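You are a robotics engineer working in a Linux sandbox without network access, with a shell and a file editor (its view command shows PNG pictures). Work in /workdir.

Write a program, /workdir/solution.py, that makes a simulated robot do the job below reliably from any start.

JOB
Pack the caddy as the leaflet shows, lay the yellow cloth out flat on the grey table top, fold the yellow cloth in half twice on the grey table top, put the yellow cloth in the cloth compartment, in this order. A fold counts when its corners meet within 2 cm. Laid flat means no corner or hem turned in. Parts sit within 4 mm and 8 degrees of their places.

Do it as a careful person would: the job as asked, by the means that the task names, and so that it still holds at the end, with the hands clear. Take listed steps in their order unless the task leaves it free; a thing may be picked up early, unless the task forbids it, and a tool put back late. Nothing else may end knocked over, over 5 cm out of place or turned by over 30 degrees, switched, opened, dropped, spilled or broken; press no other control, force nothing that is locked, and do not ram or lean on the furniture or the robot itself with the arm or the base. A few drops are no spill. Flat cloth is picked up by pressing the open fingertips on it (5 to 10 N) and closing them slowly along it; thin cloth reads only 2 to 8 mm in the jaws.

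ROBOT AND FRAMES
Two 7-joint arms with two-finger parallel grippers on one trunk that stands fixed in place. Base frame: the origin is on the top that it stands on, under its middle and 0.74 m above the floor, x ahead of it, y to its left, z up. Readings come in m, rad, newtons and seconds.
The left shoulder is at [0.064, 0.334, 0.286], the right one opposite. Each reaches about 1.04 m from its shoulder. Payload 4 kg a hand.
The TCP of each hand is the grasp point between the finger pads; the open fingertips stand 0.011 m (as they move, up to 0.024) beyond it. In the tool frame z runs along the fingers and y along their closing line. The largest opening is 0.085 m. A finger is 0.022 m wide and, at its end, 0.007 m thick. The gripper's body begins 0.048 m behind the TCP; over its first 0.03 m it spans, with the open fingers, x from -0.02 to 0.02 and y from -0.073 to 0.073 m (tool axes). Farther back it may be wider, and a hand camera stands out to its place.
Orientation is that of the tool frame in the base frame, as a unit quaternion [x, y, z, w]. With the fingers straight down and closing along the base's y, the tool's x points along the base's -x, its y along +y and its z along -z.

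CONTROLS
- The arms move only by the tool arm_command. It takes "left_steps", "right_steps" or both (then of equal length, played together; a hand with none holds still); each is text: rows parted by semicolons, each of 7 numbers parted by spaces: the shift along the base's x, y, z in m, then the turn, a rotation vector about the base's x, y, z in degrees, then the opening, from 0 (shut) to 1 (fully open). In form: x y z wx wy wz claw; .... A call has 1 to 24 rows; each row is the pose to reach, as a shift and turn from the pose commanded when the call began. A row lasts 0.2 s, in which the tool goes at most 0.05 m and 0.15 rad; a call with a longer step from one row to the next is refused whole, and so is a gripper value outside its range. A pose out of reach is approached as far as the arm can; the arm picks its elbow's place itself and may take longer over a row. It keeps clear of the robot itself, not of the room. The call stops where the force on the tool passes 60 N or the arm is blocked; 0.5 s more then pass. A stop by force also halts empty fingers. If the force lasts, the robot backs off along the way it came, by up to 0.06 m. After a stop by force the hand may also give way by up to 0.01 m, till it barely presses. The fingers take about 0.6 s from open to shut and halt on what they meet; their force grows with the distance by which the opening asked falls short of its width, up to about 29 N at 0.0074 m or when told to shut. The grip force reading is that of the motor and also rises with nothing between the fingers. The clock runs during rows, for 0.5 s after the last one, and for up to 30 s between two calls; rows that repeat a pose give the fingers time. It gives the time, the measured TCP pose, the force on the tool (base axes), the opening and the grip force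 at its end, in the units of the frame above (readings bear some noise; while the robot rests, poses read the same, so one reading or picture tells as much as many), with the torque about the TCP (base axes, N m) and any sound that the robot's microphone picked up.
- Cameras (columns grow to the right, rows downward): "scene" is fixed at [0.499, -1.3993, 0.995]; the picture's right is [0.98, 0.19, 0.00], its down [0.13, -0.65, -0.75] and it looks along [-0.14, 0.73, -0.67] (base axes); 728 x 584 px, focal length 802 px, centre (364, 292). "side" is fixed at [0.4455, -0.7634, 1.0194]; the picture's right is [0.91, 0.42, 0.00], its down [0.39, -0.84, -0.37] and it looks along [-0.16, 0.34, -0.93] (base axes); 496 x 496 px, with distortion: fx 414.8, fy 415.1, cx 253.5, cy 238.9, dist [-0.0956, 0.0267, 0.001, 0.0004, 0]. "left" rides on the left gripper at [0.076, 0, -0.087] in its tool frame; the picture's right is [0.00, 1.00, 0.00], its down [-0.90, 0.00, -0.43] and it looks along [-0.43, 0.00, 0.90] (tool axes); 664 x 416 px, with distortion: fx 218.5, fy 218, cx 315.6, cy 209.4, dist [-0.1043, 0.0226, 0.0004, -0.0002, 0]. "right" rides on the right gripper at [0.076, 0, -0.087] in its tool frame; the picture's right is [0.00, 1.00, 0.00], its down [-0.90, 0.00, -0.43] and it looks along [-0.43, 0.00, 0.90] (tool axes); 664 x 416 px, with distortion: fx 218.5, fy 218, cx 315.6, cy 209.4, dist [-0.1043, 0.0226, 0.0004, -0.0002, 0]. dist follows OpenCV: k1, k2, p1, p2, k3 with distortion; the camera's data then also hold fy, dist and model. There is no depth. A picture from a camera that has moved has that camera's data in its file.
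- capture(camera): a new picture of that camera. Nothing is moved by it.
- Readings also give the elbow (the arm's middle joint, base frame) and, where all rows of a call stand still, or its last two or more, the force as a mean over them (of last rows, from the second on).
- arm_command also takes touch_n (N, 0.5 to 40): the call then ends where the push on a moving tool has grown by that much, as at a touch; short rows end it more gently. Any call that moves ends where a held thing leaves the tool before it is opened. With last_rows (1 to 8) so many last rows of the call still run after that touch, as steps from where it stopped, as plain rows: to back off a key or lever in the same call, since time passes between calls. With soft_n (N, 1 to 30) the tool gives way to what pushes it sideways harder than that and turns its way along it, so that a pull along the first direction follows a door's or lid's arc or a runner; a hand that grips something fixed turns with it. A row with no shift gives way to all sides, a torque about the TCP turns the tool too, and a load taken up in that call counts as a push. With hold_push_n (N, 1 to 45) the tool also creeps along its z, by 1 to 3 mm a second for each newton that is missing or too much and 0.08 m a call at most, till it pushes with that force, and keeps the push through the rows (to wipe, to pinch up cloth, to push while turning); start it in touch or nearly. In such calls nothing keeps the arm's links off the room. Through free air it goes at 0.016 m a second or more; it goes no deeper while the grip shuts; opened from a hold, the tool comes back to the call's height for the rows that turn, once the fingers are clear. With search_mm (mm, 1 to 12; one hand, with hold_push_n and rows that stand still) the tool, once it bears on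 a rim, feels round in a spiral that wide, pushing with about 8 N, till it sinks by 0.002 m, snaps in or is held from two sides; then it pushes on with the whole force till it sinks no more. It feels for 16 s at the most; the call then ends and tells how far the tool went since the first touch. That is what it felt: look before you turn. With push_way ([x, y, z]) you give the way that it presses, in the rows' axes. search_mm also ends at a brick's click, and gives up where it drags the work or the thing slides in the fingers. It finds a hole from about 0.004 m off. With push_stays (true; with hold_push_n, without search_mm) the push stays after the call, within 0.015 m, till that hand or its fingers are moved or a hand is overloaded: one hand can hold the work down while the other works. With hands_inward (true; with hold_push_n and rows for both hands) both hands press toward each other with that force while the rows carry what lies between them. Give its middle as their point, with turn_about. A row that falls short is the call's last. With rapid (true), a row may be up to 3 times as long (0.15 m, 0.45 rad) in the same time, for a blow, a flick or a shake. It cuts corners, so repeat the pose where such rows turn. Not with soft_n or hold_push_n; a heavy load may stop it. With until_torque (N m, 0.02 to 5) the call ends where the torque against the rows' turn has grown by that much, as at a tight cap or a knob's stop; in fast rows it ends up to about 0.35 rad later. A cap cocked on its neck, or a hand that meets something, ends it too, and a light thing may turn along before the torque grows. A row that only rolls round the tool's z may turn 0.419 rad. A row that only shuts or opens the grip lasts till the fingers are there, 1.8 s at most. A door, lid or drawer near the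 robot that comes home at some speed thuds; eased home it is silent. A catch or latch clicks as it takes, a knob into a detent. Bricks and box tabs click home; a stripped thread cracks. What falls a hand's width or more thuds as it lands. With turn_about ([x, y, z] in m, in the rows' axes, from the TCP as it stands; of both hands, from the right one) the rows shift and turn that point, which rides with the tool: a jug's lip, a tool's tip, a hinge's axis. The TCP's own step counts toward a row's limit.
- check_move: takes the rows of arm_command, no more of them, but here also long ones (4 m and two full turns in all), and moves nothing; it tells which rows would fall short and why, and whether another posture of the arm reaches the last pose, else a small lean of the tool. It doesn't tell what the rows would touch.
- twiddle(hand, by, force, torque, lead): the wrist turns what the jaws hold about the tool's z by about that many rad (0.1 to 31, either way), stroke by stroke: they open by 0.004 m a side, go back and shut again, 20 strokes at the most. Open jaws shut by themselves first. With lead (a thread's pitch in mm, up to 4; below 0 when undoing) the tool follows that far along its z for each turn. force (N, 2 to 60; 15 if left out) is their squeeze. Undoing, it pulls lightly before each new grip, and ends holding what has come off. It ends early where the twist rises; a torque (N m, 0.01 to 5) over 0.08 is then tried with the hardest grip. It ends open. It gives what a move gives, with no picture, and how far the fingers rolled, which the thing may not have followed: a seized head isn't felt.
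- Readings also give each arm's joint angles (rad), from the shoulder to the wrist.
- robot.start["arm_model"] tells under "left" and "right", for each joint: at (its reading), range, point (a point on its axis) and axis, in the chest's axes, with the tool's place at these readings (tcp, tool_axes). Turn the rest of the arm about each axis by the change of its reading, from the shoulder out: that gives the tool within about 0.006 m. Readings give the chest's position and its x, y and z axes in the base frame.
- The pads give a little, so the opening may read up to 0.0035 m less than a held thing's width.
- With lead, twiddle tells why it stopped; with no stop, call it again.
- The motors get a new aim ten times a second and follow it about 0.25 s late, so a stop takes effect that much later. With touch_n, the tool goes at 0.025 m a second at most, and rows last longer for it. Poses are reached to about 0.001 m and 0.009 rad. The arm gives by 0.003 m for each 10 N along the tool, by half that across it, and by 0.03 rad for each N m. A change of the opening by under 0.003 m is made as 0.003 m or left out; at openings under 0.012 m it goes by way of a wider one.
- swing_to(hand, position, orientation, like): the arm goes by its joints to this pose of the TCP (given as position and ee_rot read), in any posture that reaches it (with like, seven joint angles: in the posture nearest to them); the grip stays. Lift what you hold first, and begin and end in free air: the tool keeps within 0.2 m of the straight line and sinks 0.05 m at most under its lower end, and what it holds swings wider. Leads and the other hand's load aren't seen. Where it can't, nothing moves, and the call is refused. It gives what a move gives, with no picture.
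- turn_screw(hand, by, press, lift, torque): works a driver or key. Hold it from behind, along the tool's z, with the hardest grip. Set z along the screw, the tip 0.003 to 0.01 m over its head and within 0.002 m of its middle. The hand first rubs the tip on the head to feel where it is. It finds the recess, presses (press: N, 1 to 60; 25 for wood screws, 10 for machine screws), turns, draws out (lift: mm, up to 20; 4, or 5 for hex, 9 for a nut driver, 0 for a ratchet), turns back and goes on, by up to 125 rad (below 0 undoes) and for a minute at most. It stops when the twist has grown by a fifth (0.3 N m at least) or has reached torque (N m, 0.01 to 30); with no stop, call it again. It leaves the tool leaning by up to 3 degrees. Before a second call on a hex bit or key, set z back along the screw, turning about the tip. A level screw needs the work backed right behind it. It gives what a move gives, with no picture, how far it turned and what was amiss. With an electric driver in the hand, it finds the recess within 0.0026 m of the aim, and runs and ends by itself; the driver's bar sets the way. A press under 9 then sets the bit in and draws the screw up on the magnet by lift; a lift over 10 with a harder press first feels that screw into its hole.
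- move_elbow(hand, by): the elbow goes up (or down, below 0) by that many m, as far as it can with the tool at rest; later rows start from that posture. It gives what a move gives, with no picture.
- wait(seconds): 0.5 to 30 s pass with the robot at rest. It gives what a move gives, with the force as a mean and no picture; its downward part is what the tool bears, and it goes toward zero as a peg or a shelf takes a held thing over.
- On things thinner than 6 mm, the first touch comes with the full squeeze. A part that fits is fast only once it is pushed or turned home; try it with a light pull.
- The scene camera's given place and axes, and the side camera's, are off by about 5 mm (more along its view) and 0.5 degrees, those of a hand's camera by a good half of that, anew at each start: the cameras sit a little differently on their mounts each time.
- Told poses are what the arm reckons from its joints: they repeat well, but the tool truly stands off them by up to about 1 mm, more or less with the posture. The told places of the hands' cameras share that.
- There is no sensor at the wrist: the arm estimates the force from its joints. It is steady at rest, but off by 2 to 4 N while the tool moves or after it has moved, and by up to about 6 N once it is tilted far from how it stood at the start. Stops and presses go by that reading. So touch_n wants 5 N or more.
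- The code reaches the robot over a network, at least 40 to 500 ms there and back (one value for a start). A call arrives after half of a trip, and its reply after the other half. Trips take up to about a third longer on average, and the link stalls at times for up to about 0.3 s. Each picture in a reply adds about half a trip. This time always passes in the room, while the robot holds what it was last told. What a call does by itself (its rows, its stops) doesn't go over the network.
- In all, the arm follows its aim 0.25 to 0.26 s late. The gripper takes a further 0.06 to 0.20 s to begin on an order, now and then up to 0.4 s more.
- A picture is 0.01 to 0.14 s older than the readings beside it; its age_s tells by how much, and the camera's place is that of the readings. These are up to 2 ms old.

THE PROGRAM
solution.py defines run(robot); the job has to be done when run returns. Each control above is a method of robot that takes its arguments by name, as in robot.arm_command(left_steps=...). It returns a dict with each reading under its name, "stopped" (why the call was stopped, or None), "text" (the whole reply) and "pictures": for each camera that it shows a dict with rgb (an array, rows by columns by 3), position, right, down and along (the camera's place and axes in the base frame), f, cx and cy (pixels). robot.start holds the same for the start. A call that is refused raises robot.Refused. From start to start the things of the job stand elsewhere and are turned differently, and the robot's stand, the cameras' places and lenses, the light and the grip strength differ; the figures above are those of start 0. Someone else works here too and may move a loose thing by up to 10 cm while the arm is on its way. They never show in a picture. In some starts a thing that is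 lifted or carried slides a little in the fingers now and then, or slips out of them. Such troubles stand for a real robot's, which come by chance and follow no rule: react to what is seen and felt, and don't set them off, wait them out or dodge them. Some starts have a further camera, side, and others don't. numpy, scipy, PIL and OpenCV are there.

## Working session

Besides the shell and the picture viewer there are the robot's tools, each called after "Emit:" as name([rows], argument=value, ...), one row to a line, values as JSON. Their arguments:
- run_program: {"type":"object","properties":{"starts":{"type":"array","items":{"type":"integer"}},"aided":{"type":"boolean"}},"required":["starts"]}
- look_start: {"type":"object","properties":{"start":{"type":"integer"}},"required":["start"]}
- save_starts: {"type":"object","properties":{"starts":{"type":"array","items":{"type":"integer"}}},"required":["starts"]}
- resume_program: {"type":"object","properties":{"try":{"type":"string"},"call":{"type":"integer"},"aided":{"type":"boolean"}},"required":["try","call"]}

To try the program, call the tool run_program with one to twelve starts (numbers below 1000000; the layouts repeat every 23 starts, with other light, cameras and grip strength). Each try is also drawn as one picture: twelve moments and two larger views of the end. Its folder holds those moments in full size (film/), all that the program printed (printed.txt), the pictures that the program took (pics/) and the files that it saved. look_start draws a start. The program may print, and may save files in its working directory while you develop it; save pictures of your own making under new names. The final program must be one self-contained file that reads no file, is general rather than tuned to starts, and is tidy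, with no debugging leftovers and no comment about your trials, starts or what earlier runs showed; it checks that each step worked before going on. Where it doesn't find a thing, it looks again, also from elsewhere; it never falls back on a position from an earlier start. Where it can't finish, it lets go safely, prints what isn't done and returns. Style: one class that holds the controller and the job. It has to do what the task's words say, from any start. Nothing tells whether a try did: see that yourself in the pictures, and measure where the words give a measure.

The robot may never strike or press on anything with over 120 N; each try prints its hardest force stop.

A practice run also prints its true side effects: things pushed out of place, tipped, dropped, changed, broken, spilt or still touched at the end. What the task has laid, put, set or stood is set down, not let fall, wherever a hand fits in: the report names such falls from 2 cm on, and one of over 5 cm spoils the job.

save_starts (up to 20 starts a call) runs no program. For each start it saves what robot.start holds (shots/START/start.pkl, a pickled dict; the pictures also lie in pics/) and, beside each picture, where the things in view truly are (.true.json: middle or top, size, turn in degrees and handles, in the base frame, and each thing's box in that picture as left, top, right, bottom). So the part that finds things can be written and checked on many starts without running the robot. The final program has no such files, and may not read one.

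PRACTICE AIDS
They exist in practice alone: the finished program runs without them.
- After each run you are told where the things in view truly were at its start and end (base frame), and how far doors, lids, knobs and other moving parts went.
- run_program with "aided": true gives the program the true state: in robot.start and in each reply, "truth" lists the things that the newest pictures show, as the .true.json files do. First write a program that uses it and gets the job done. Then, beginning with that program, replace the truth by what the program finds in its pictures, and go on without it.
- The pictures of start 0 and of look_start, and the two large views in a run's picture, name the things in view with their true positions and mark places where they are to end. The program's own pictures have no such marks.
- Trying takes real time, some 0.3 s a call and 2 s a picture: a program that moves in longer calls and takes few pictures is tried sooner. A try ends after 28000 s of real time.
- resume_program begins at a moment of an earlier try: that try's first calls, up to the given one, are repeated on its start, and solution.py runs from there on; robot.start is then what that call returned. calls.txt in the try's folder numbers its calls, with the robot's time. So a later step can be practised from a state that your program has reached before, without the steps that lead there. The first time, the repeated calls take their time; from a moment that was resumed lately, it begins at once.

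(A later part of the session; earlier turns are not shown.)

```bash
cd /workdir && wc -l src/*.py && cat src/i_fold.py && cat src/z_tail.py
```

```text
   108 src/a_head.py
   193 src/b_geom.py
   308 src/c_control.py
   106 src/d_sight.py
   154 src/e_room.py
   358 src/f_pack.py
   188 src/f_parts.py
   259 src/g_cloth.py
   258 src/h_flat.py
   261 src/i_fold.py
     4 src/z_tail.py
  2197 total

    # ---- Folding and stowing ----

    def room_for(self, frames):
        """The least distance of the rims of frames from what stands on the table."""
        frames = np.asarray(frames)
        return self.distance(level(np.linspace(frames, np.roll(frames, 1, -2), 9), 0.0)).min()

    def slide(self, frame, shift, floor=0):
        """Press open fingers on the middle of the cloth and shift and turn it on the table."""
        count = 2 + int(np.linalg.norm(shift * (1, 1, 0.15)) / 0.012)
        track = np.r_[frame.mean(0), 0] + np.outer(np.linspace(0, 1, count), shift)
        longest = np.roll(frame, -sides_of(frame).argmax(), 0)
        _, margin, paths = max((self.plan_hands(
            {hand: level(track[:, :2], floor)}, {hand: track[:, 2] + angle_of(longest[1] - longest[0])},
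            {hand: [OPEN] * count}, steady=True) for hand in HANDS), key=lambda plan: plan[0])
        (hand, path), = paths.items()
        if margin > 0 and self.come_down({hand: path[0]}, 6):
            self.play({hand: path - path[0] + self.pose(hand)}, hold_push_n=6)
            self.cloth = track[-1:, :2]
            self.loose = [heading(angle_of(way) + shift[2]) for way in self.loose]

    def best_shift(self, frame, planner):
        """The worth of the best shift and turn of a frame for the step that a planner plans, and that shift."""
        def worth(shift):
            room = self.room_for([moved(frame, shift * share) for share in np.linspace(0.2, 1, 9)])
            return (planner(moved(frame, shift))["worth"] + min(room - 0.005, 0)
                    - 0.01 * np.linalg.norm(shift * (1, 1, 0.1)))

        turn = (np.pi - angle_of(frame[1] - frame[0])) % np.pi
        starts = [np.r_[FOLD_SPOT - frame.mean(0), angle] for angle in (turn, turn - np.pi) if abs(angle) < 2.2]
        return climb(worth, max([np.zeros(3), *starts], key=worth), (0.02, 0.02, 0.15), 2)[::-1]

    def get_ready(self, outline, frames_of, planner):
        """Slide the cloth to where the hands have room for the next step. Gives the plan for that step, or None."""
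        for slides in range(4):
            frames = frames_of(close_frame_of(outline))
            plan = max(map(planner, frames), key=lambda plan: plan["worth"], default=None)
            if plan is None or plan["worth"] > 0.006 or slides == 3 or slides and plan["margin"] > 0.005:
                break
            worth, shift, frame = max(((*self.best_shift(frame, planner), frame) for frame in frames),
                                      key=lambda option: option[0])
            if worth < plan["worth"] + 0.003:
                break
            self.slide(frame, shift)
            outline, _ = self.see_cloth()
        return plan if plan and plan["margin"] > -0.003 else None

    def plan_fold(self, frame):
        """A plan to lift the cloth by the line between a frame's first two corners and the others, and to lay it down doubled.

        Leaning the hands as they sweep it down keeps the upper half from sliding past the lower one.
        """
        forward, line = unit(frame[2:].sum(0) - frame[:2].sum(0)), unit(frame[1] + frame[2] - frame[0] - frame[3])
        inset = (HEM_INSET + (CREASE_INSET if self.loose else HEM_INSET)) / 2
        insets = inset - 0.002 * (SWEEP[:, 1] > 0.1).cumsum().clip(0, 1)
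        sides = (frame[[0, 3]].mean(0), line), (frame[[1, 2]].mean(0), -line)
        lines = [np.c_[middle + np.outer(insets, inward) + np.outer(SWEEP[:, 0], forward), SWEEP[:, 1]]
                 for middle, inward in sides]
        yaws = dict.fromkeys(HANDS, np.full(len(SWEEP), angle_of(across(forward))))
        openings = dict.fromkeys(HANDS, max(FOLD_OPENINGS))
        worth, margin, paths, hands = max(((*self.plan_hands(
            dict(zip(hands, lines)), yaws, openings, steady=True, leans=np.outer(FOLD_LEAN * SWEEP[:, 2], forward)), hands)
            for hands in (HANDS, HANDS[::-1])), key=lambda plan: plan[0])
        return {"worth": worth, "margin": margin, "paths": paths, "frame": frame, "forward": forward,
                "sides": dict(zip(hands, sides)), "inset": inset, "gathered": {}}

    def halves(self, hand, forward):
        """How far the cloth reaches on the table behind and ahead of a hand that has raised its middle."""
        along, aside = np.arange(-0.17, 0.1701, 0.001), np.arange(-0.02, 0.0201, 0.002)
        spots = tip_of(self.pose(hand))[:2] + along[:, None, None] * forward + aside[:, None] * across(forward)
        view = self.look(hand)
        covered = along[np.sum(self.sample(view, self.evidence(view, "yellow"), level(spots, 0.002)) > 0, 1) > 3]
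        return -covered.min(initial=0), covered.max(initial=0)

    def pinch_middle(self, plan, hands, opening):
        """Pinch ends of the cloth's middle line.

        Where two hems lie on each other and the jaws read as for one, the pleat is let stand and gathered higher.
        """
        def pinch(some, opening):
            self.pinch({hand: opened(plan["paths"][hand][0], opening) for hand in some}, dict.fromkeys(some, np.zeros(2)), HANDS)

        pinch(hands, opening)
        plan["gathered"].update(dict.fromkeys(hands, opening))
        if not self.loose:
            self.one_layer = min(self.width(hand) for hand in hands) if self.grips_hold(hands) else self.one_layer
        for hand in hands:
            if self.loose and plan["sides"][hand][1] @ self.loose[0] < 0 and self.width(hand) < self.one_layer + 0.00015:
                self.move({hand: raised(self.pose(hand), 0.003)})
                self.let_go([hand], FOLD_OPENINGS[0])
                pinch([hand], FOLD_OPENINGS[0])
                plan["gathered"][hand] += FOLD_OPENINGS[0] - 0.008

    def raise_middle(self, plan):
        """Pinch the ends of the cloth's middle line and raise them, till all layers come along in even halves.

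        A pleat that stays wide in the jaws lets the lower layer slip. Tells whether the hands hold the cloth well.
        """
        forward, paths, hands = plan["forward"], plan["paths"], HANDS
        for hand, (middle, inward) in plan["sides"].items():
            inset = CREASE_INSET if self.loose and inward @ self.loose[0] > 0 else HEM_INSET
            bend = np.clip((nearest(self.cloth, middle) - middle) @ inward, -0.01, 0.01)
            paths[hand][:, :2] += (inset - plan["inset"] + bend) * inward
        for opening in FOLD_OPENINGS:
            self.pinch_middle(plan, hands, opening)
            self.follow(plan, slice(1, 2), 0.02)
            faults = {}
            for hand in hands:
                behind, ahead = self.halves(hand, forward)
                if not 0.0006 < self.width(hand) < 0.006 or abs(ahead - behind) > 0.02:
                    faults[hand] = np.clip((ahead - behind) / 4, -0.006, 0.006)
            if not faults:
                return True
            self.move({hand: raised(path[1], 0.004 - SWEEP[1, 1]) for hand, path in paths.items()}, 0.02)
            hands = list(faults)
            self.let_go(hands, opening, dict.fromkeys(hands, np.zeros(2)))
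            for hand, shift in faults.items():
                paths[hand][:, :2] += shift * forward
        hands = [hand for hand in HANDS if hand not in hands]
        if hands:
            self.let_go(hands, FOLD_OPENINGS[0], dict.fromkeys(hands, np.zeros(2)))
        return False

    def sweep_down(self, plan):
        """Lift the cloth till its halves hang side by side, and lay them down. Tells whether the grips held."""
        forward, slant = plan["forward"], np.arccos(np.minimum(SWEEP[2:, 1] / 0.11, 1))
        for hand, path in plan["paths"].items():    # a hand with more cloth in its jaws keeps nearer to the hems
            more = (plan["gathered"][hand] - FOLD_OPENINGS[0]) / 2
            path[2:, :3] -= more * np.c_[np.outer(np.sin(slant), forward), np.cos(slant)]
        held = self.follow(plan, slice(2, None), 0.02) and self.grips_hold(HANDS)
        self.move({hand: [self.pose(hand) + np.r_[ahead * forward, up, 0, 0, 0, gap] for ahead, up, gap in (
            (0.005, 0, 0.01), (0.013, 0.002, 0.028), (0.023, 0.005, 0.05), (0.023, 0.005, 0.05), (0.036, 0.016, 0.05),
            (0.05, 0.035, 0.05))] for hand in HANDS})
        self.cloth = (plan["frame"].mean(0) + forward * CLOTH_SIDE / 4)[None]
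        return held

    def hems_of(self, frame):
        """A frame, begun at each of the sides that a fold across its length may run along."""
        return [np.roll(frame, -k, 0) for k in range(4) if sides_of(frame)[k - 1] > 0.2]

    def has_size(self, outline, within=0.0):
        """Whether an outline is the rectangle that the folds so far give if their corners meet."""
        frame = close_frame_of(outline)
        sides = sides_of(frame)
        off = np.where(sides > 0.2, np.abs(sides - CLOTH_SIDE) - 0.012, np.abs(sides - CLOTH_SIDE / 2) - 0.007)
        return (np.sum(sides > 0.2) == 4 - 2 * len(self.loose) and off.max() < within
                and area_of(outline) > (0.94 - 6 * within) * area_of(frame))

    def fold(self, outline):
        """Fold the cloth in half. Gives its new outline, or None if the fold came out badly."""
        for _ in range(3):
            plan = self.get_ready(outline, self.hems_of, self.plan_fold)
            if plan is None:
                return None
            raised_well = self.raise_middle(plan)
            if raised_well:
                self.loose.append(-plan["forward"])
                if not self.sweep_down(plan):
                    return None
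            outline, _ = self.see_cloth()
            if not self.has_size(outline):
                return None
            if raised_well:
                return outline
        return None

    def unfold(self):
        """If the cloth lies folded, air it by the loose corners of its top layer."""
        for _ in range(3 if self.loose else 0):
            outline, _ = self.see_cloth()
            ends = sorted(self.corner_flaws(outline), key=lambda end: -end.spot @ np.sum(self.loose, 0))
            folded = 0.8 < area_of(outline) * 2 ** len(self.loose) / CLOTH_SIDE ** 2 < 1.2
            plan = folded and self.plan_airing_by(outline, ends[:3 - len(self.loose)])
            if not plan:
                break
            self.loose = [self.air(plan)] * len(self.loose)
        self.loose = []

    def from_loose_corner(self, frame):
        """The frame of the folded cloth, begun at the corner where its own four corners lie."""
        return [np.roll(frame, -np.argmax(frame @ np.sum(self.loose, 0)), 0)]

    def plan_stow(self, frame):
        """A plan to gather the first corner of the folded cloth, to lift it and to lay it into its compartment."""
        middle, bay = frame.mean(0), placed(self.caddy, BAY_MIDDLE)
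        outward = unit(frame[0] - middle)
        start = frame[0] - 0.03 * outward
        plans = []
        for quarter in range(4):
            ahead = heading(self.caddy[2] + np.pi / 4 + quarter * np.pi / 2)
            turn = (angle_of(ahead) - angle_of(outward) + np.pi) % (2 * np.pi) - np.pi
            end = bay + (np.linalg.norm(start - middle) - 0.005) * ahead
            keys = [(start, 0, 0), (start - 0.005 * outward, 0, 0.025), (start - 0.04 * outward, 0, 0.06),
                    (middle, 0, 0.12), (middle, 0, 0.22)]
            keys += [(middle + (end - 0.17 * ahead - middle) * share, turn * share, 0.22) for share in np.linspace(0, 1, 9)[1:]]
            keys += [(end - back * ahead, turn, CADDY_FLOOR + height)
                     for back, height in ((0.17, 0.18), (0.13, 0.125), (0.045, 0.035), (0, 0.01))]
            worth, margin, paths = self.plan_hands(
                {"right": np.array([[*spot, height] for spot, _, height in keys])},
                {"right": angle_of(outward) + np.array([key[1] for key in keys])}, {"right": OPEN}, upright=2)
            plans.append({"worth": worth, "margin": margin, "paths": paths, "frame": frame, "forward": ahead})
        return max(plans, key=lambda plan: plan["worth"])

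    def stow(self, outline):
        """Put the folded cloth into its compartment. Tells whether it lies there folded."""
        plan = self.get_ready(outline, self.from_loose_corner, self.plan_stow)
        if plan is None:
            return False
        frame, path, ahead = plan["frame"], plan["paths"]["right"], plan["forward"]
        if not self.pinch({"right": path[0]}, {"right": np.zeros(2)}):
            self.let_go(["right"], OPEN)
            return False
        self.follow(plan, slice(1, 3), 0.02)
        self.follow(plan, slice(3, -4), 0.03)
        self.follow(plan, slice(-4, None), 0.02)
        self.cloth = placed(self.caddy, BAY_MIDDLE)[None]
        self.loose = [heading(angle_of(ahead) + turn) for turn in (np.pi / 4, -np.pi / 4)]
        self.let_go(["right"], 0.024)
        for _ in range(3):
            outline, _ = self.see_cloth()
            if not self.has_size(outline, 0.007):
                break
            if from_box(np.abs(self.in_caddy(outline) - BAY_MIDDLE) - BAY_SIZE / 2).max() < -0.001:
                return True
            frame = frame_of(outline)
            turn = (self.caddy[2] - angle_of(frame[1] - frame[0]) + np.pi / 4) % (np.pi / 2) - np.pi / 4
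            self.slide(frame, np.r_[placed(self.caddy, BAY_MIDDLE) - frame.mean(0), turn], CADDY_FLOOR)
        return False

    # ---- The job ----

    def put_cloth_away(self):
        """Lay the cloth flat, fold it twice and stow it; after a step that came out badly, begin again."""
        for _ in range(10):
            self.unfold()
            outline = self.flatten()
            while outline is not None and len(self.loose) < 2:
                outline = self.fold(outline)
            if outline is not None and self.stow(outline):
                return
        raise Unfinished("the cloth could not be folded and stowed")

    def leave(self):
        """Set down what the hands hold and take them clear of the work."""
        if self.held:
            self.lose()
        self.move({hand: np.r_[self.pose(hand)[:6], max(self.opening[hand], 0.04)] for hand in HANDS})
        self.rise(HANDS, 0.2)
        self.go_home()

    def run(self):
        steps = [("look the table over", self.survey), ("pack the caddy", self.pack),
                 ("lay out, fold and stow the cloth", self.put_cloth_away)]
        try:
            while steps:
                steps[0][1]()
                steps.pop(0)
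        except Unfinished as trouble:
            print(f"Not done: {'; '.join(name for name, _ in steps)} ({trouble}).")
        self.leave()


def run(robot):
    Job(robot).run()
```

```bash
cd /workdir && cat src/a_head.py && cat lab6.py && cat solution.py
```

```text
"""Pack the optics caddy, lay the cloth out flat, fold it twice and stow it.

A pose is the array [x, y, z, yaw, lean_x, lean_y, opening] of a hand's TCP. At yaw 0 the fingers
point down and close along y, and the hand's camera looks ahead along x. The lean is the angle by
which the wrist is tipped away from the vertical, as a vector on the table.
"""
import collections
import itertools

import cv2
import numpy as np
from scipy import ndimage, optimize
from scipy.spatial.transform import Rotation

HANDS = ("left", "right")
OPEN = 0.085
UPPER_ARM, FOREARM, HAND_LENGTH = 0.42, 0.314, 0.31
TIP = 0.024                     # shut fingertips stand this far beyond the TCP
FINGER_WIDTH = 0.022
CAMERA_AT = np.array([0.076, 0, -0.087])     # a hand's camera in its tool frame
ROW_SHIFT, ROW_TURN, ROWS_A_CALL = 0.047, 0.14, 24

# The hand as balls in the tool frame: x, y, z, radius, growth of y with the opening.
HAND_BALLS = np.array(
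    [(0, s * y, z, r, s * k) for s in (1, -1) for y, z, r, k in (
        (0.003, 0.008, 0.011, 0.5), (0.008, -0.015, 0.014, 0.5),
        (0.022, -0.04, 0.019, 0.33), (0.043, -0.068, 0.021, 0.1))]
    + [(0, 0, -0.09, 0.04, 0), (0, 0, -0.135, 0.046, 0), (0, 0, -0.19, 0.046, 0),
       (0, 0, -0.25, 0.048, 0), (0, 0, -0.31, 0.062, 0), (-0.035, 0, -0.1, 0.028, 0),
       (0.075, 0, -0.1, 0.028, 0), (0.055, 0.02, -0.16, 0.032, 0),
       (0.055, -0.02, -0.16, 0.032, 0)])

# Colours, once the table is made neutral: hue and its tolerance in degrees, usual saturation.
COLOURS = {"red": (6, 10, 0.7), "orange": (23, 7, 0.66), "tan": (31, 7, 0.48),
           "yellow": (46, 10, 0.66), "green": (124, 25, 0.42), "teal": (177, 20, 0.36),
           "glass": (211, 10, 0.4), "blue": (223, 14, 0.52), "paper": (35, 25, 0.1)}

# A part has a hole in the caddy (x, y, radius), is held with the fingertips at a height where it
# has a width, and is made of turned pieces (from height, to height, their radii, colour).
Part = collections.namedtuple("Part", "hole tips width pieces radius height")
# A corner of the cloth's outline: its two edges' directions and straight lengths, and the angle between.
Corner = collections.namedtuple("Corner", "point edges lengths angle")
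# A grip on cloth: the fingers' middle, their closing direction, their opening, the hand's slide as they shut.
Grip = collections.namedtuple("Grip", "point closing opening slide")
# Where an outline falls short of a square: by how much, of which spot, and the direction outward.
Flaw = collections.namedtuple("Flaw", "depth spot way")
Sighting = collections.namedtuple("Sighting", "foot axis total share")


def turned(hole, tips, width, *pieces):
    return Part(np.array(hole), tips, width, pieces,
                max(piece[3] for piece in pieces), pieces[-1][1])


# The leaflet's steps in their order.
PARTS = {
    "orange cover glass pot": turned(
        (0.1197, -0.0634, 0.0205), 0.0235, 0.041,
        (0, 0.0245, 0.02, 0.02, "white"), (0.0245, 0.036, 0.0205, 0.0205, "orange")),
    "blue cover glass pot": turned(
        (0.1197, -0.002, 0.0205), 0.0235, 0.041,
        (0, 0.025, 0.02, 0.02, "white"), (0.025, 0.036, 0.0205, 0.0205, "blue")),
    "magnifying loupe": turned(
        (0.0622, -0.0714, 0.019), 0.0305, 0.028,
        (0, 0.022, 0.0185, 0.0185, None), (0.022, 0.0285, 0.0185, 0.0185, "dark"),
        (0.0285, 0.044, 0.0132, 0.0132, "dark"), (0.044, 0.044, 0.011, 0.011, "glass")),
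    "lens brush": turned(
        (0.0602, -0.0298, 0.0115), 0.025, 0.022,
        (0, 0.0405, 0.0104, 0.0104, "tan"), (0.0405, 0.048, 0.0065, 0.0065, "white"),
        (0.048, 0.0685, 0.0065, 0.0085, "dark"), (0.0685, 0.074, 0.0085, 0.0075, "dark")),
    "swab tube": turned(
        (0.0602, 0.0168, 0.0145), 0.048, 0.0285,
        (0, 0.028, 0.014, 0.014, "white"), (0.028, 0.066, 0.013, 0.013, "green"),
        (0.066, 0.08, 0.014, 0.014, "green")),
    "lens cleaner bottle": turned(
        (0.0602, 0.0673, 0.0175), 0.036, 0.034,
        (0, 0.0223, 0.017, 0.017, "white"), (0.0223, 0.0528, 0.016, 0.016, "teal"),
        (0.0528, 0.062, 0.016, 0.016, "white"), (0.062, 0.088, 0.0095, 0.0095, "white")),
    "air blower": turned(
        (0.1177, 0.0614, 0.0225), 0.024, 0.048,
        (0, 0.015, 0.0208, 0.0228, "red"), (0.015, 0.033, 0.0228, 0.024, "red"),
        (0.033, 0.05, 0.024, 0.0215, "red"), (0.05, 0.0705, 0.0215, 0.008, "red"),
        (0.0705, 0.098, 0.0045, 0.0018, "dark")),
}
CLOTH_SIDE, SEEN_SIDE = 0.285, 0.281    # its rim blurs into the table in a picture
FLAT_WITHIN = 0.0095                    # a corner that is turned in falls shorter than this
FOLD_OPENINGS = (0.039, 0.039, 0.045, 0.033, 0.071)     # for a pinch on the middle line and its repeats
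HEM_INSET, CREASE_INSET, FOLD_LEAN = 0.0105, 0.018, 0.3
# The way of the cloth's middle line as it is lifted and swept down: ahead, up, and the share of the hands' lean.
SWEEP = np.array([(0, 0, 0), (0, 0.03, 0), (0, 0.145, 0), (-0.11, 0.139, 1), (0, 0.108, 1), (0.045, 0.07, 1),
                  (0.085, 0.028, 1), (0.115, 0.014, 1), (0.13, 0.009, 1)])
CADDY_SIZE = np.array([0.316, 0.204, 0.028])
CADDY_FLOOR, FOAM_TOP, FOAM_FROM = 0.006, 0.0255, 0.034
BAY_MIDDLE, BAY_SIZE = np.array([-0.0615, 0]), np.array([0.184, 0.196])     # the cloth compartment
LEAFLET_SIZE, LEAFLET_LEAN = np.array([0.42, 0.193, 0.265]), np.radians(26)
WALL = (np.pi / 4, 0.44)         # the direction of the wall behind the table, and its distance
TABLE_FRONT = -0.24             # where the table's front edge is, in that direction
BENCH = np.array([0.22, 0.0])   # where both hands reach best
FOLD_SPOT = np.array([0.21, -0.06])     # where both hands can work side by side
UP, LEVEL_WAYS = np.eye(3)[2], np.eye(3)[:2]
HOVER = 0.11                    # the hands' height over cloth before they come down and after they let go
PINCH_PUSH = 8                  # newtons with which the fingertips press on cloth as they shut
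DRAGS = (0.02, 0.05, 0.08, 0.11)    # how far hanging cloth may be swept along the table as it is laid
# How the hands end as they lay cloth down, back from its leading edge and up: laid out, or doubled back on it.
LAID_OUT, DOUBLED_BACK = ((0.055, 0.03), (0.02, 0.008), (0, 0.003)), ((0.065, 0.08), (0.12, 0.035), (0.145, 0.006))
LOOK_HEIGHT = 0.36              # clear of everything on the table
# Spots to look at, along the wall and toward it, and the way to face, which together cover the table.
LOOKOUTS = ((0.62, -0.03, 90), (0.3, 0.12, 180), (0.8, -0.08, 120), (0.45, -0.12, 40), (0.7, 0.1, 330))
"""cloth cycles with truth, mid-line folds"""
from aid import *
import core
def mm(x): return ' '.join(','.join(str(int(round(v*1000))) for v in np.atleast_1d(r)) for r in x)
class L(Dev):
    n=0; CAP=900; flat=False; PACK=False; LOOP=True; AID=True; HURRY=520; OPS=None; LEANS=(.3,.3); NOSTOW=False
    def C(s): return np.array(s.truth['yellow cloth']['own_corners'])
    def worst(s): C=s.C(); return np.linalg.norm(C[:,None,:2]-C[:,:2],axis=2).max()*1000
    def pairs(s): C=s.C()[:,:2]; return (np.linalg.norm(C[:,None]-C,axis=2)+np.eye(4)).min(1).max()*1000
    def see_cloth(s,*a,**k):
        if s.state['time']>s.CAP+(0 if s.flat else 60): raise Unfinished('time cap')
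        s.tag=f'S{s.n}'; o,v=Dev.see_cloth(s,*a,**k); s.shots[-1]['outline']=o; s.tag=''; s.shot=s.shots[-1]; s.n+=1
        if s.flat:
            f=s.flaws(o); print(f" {area_of(o)/.285**2*100:.0f}"+(f"g{f[0].depth*1000:.0f}" if f else ''),end='')
            if f and s.state['time']>s.HURRY and f[0].depth<.02 and not s.freeing: raise StopIteration(o)
        return o,v
    freeing=False
    def free_corner(s,o):
        print(f' [S{s.n-1}',end=''); s.freeing=True; r=Dev.free_corner(s,o); s.freeing=False; print(']',end=''); return r
    def pack(s):
        if s.PACK: Dev.pack(s); print(f"packed {s.state['time']:.0f}s",[n[:5] for n in s.fallen],end='')
    def flatten(s):
        s.flat=True
        try: o=Dev.flatten(s)
        except StopIteration as e: o=e.args[0]; print(' HURRY',end='')
        s.flat=False; C=s.C()
        print(f"\nflat[{s.robot.n}] S{s.n-1} sides",mm(sides_of(C[:,:2])),'z',mm(C[:,2]),end=''); return o
    def spread(s,*a):
        print('s',end=''); Dev.spread(s,*a)
    def pull_taut(s,o,p):
        r=Dev.pull_taut(s,o,p)
        if r: print(f"{'X' if np.linalg.norm(p[-1].spot[1]-p[-1].spot[0])>.285 else 'P'}",end='')
        return r
    def slide(s,fr,sh,*a): print('>' if s.flat else f' >{np.degrees(sh[2]):.0f}',end=''); Dev.slide(s,fr,sh,*a)
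    def air(s,plan):
        s.shot['grips']=list(plan['grips'].values()); print('Z' if plan['ending'] is DOUBLED_BACK else 'aA'[len(plan['grips'])-1],end=''); return Dev.air(s,plan)
    def lay(s,plan):
        r=Dev.lay(s,plan)
        if not r: print('!',end='')
        return r
    def fold(s,o):
        k=len(s.loose); core.FOLD_LEAN=s.LEANS[k]
        return Dev.fold(s,o)
    folding=False; WIDE=False
    def pinch_middle(s,plan,hands,op):
        wide=[h for h in hands if h==s.open_side and s.WIDE and op==.039 and not s.wided]
        if not wide: return Dev.pinch_middle(s,plan,hands,op)
        s.wided=True; Dev.pinch_middle(s,plan,[h for h in hands if h not in wide],op); Dev.pinch_middle(s,plan,wide,s.WIDE)
    def unfold(s):
        if s.loose: print('\nunfold',end='')
        s.flat=s.freeing=True; Dev.unfold(s); s.flat=s.freeing=False; print(';',end='')
    def pinch(s,poses,*a):
        if s.folding: print(f" o{max(p[6] for p in poses.values())*1000:.0f}",end='')
        r=Dev.pinch(s,poses,*a)
        if s.folding: print('='+mm([[s.width(h)*10 for h in poses]]),end='')
        return r
    def raise_middle(s,plan):
        s.wided=False; s.plan=plan; C=s.C(); f=plan['forward']; s.near=[i for i in range(4) if (C[i,:2]-plan['frame'].mean(0))@f<0]; s.C0=C
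        s.open_side=s.loose and max(HANDS,key=lambda h:plan['paths'][h][0][:2]@s.loose[0])
        print(f"\nf{len(s.loose)+1}[{s.robot.n}]{s.state['time']:.0f}s m{plan['margin']*1000:.0f} L{core.FOLD_LEAN} p",*[f"{np.hypot(*p[0][4:6]):.1f}" for p in plan['paths'].values()],end='')
        s.folding=True; r=Dev.raise_middle(s,plan); s.folding=False; print('' if r else ' MISS',end=''); return r
    def halves(s,hand,f):
        s.tag='low'; x=Dev.halves(s,hand,f); s.tag=''; C=s.C(); tip=tip_of(s.pose(hand))[:2]
        mine=[i for i in range(4) if abs((C[i,:2]-tip)@across(f))<.07]
        print(f" {hand[0]}{'*'*(hand==s.open_side)} w{s.width(hand)*1e4:.0f} h",mm([x]),' t',mm([sorted((C[mine,:2]-tip)@f)]),sep='',end='')
        return x
    def offsets(s):
        C=s.C(); f=s.plan['forward']; far=[i for i in range(4) if i not in s.near]
        if len(s.loose)==1:
            R=[]
            for i in far:
                j=min(s.near,key=lambda j:np.linalg.norm(C[i]-C[j])); e=(C[i]-C[j])[:2]; out=across(f)*np.sign((C[j]-C.mean(0))[:2]@across(f))
                R.append((e@f,e@out,C[i,2]-C[j,2]))
            return mm(R)
        E=C[:,:2]-C[:,:2].mean(0); R=np.c_[E@f,E@s.loose[0],C[:,2]]
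        return mm(R[np.argsort(R[:,2])])+f' max {s.worst():.0f}'
    def follow(s,plan,part,step):
        if part==slice(2,None) and 'frame' in plan:
            Dev.follow(s,plan,slice(2,3),step); s.cap('scene' if 0 else 'right','hang'); C=s.C()
            print('\n  hang w',mm([[s.width(h)*10 for h in HANDS]]),' z',mm([C[:,2]]),sep='',end=''); part=slice(3,None)
        return Dev.follow(s,plan,part,step)
    def sweep_down(s,plan):
        r=Dev.sweep_down(s,plan); s.cap('right','free'); print(' |',s.offsets(),'' if r else 'LOST',end=''); return r
    def has_size(s,o,within=0.):
        r=Dev.has_size(s,o,within); fr=close_frame_of(o); print(f' | S{s.n-1}',mm([sides_of(fr)]),f'{area_of(o)/area_of(fr):.2f}','ok' if r else 'BAD',end='')
        if within: print(f' max {s.worst():.0f}',end='')
        return r or s.AID and not within and (area_of(o)>.88*.285**2 if not s.loose else (s.pairs() if len(s.loose)==1 else s.worst())<24)
    def stow(s,o):
        if s.NOSTOW: return False
        print(f'\nstow[{s.robot.n}]',end=''); r=Dev.stow(s,o); C=s.C()
        print(' K',mm(np.c_[s.in_caddy(C[:,:2])-BAY_MIDDLE,C[:,2]]),f'max {s.worst():.0f}','DONE' if r else 'redo'); return r
    def put_cloth_away(s):
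        Dev.put_cloth_away(s)
        while s.LOOP: Dev.put_cloth_away(s)
def start(robot,**k):
    d=L(robot); vars(d).update(k)
    try: d.run()
    except Exception: traceback.print_exc()
    print(f" end {d.state['time']:.0f}s"); d.dump()
import sys; sys.path.insert(0,"/workdir")
import lab6,aid,os
def run(robot):
    k=aid.my_start(); dry='dry' in os.getcwd()
    lab6.start(robot,LOOP=not dry,WIDE=k%3==0 and .071,CAP=740,HURRY=350)
```

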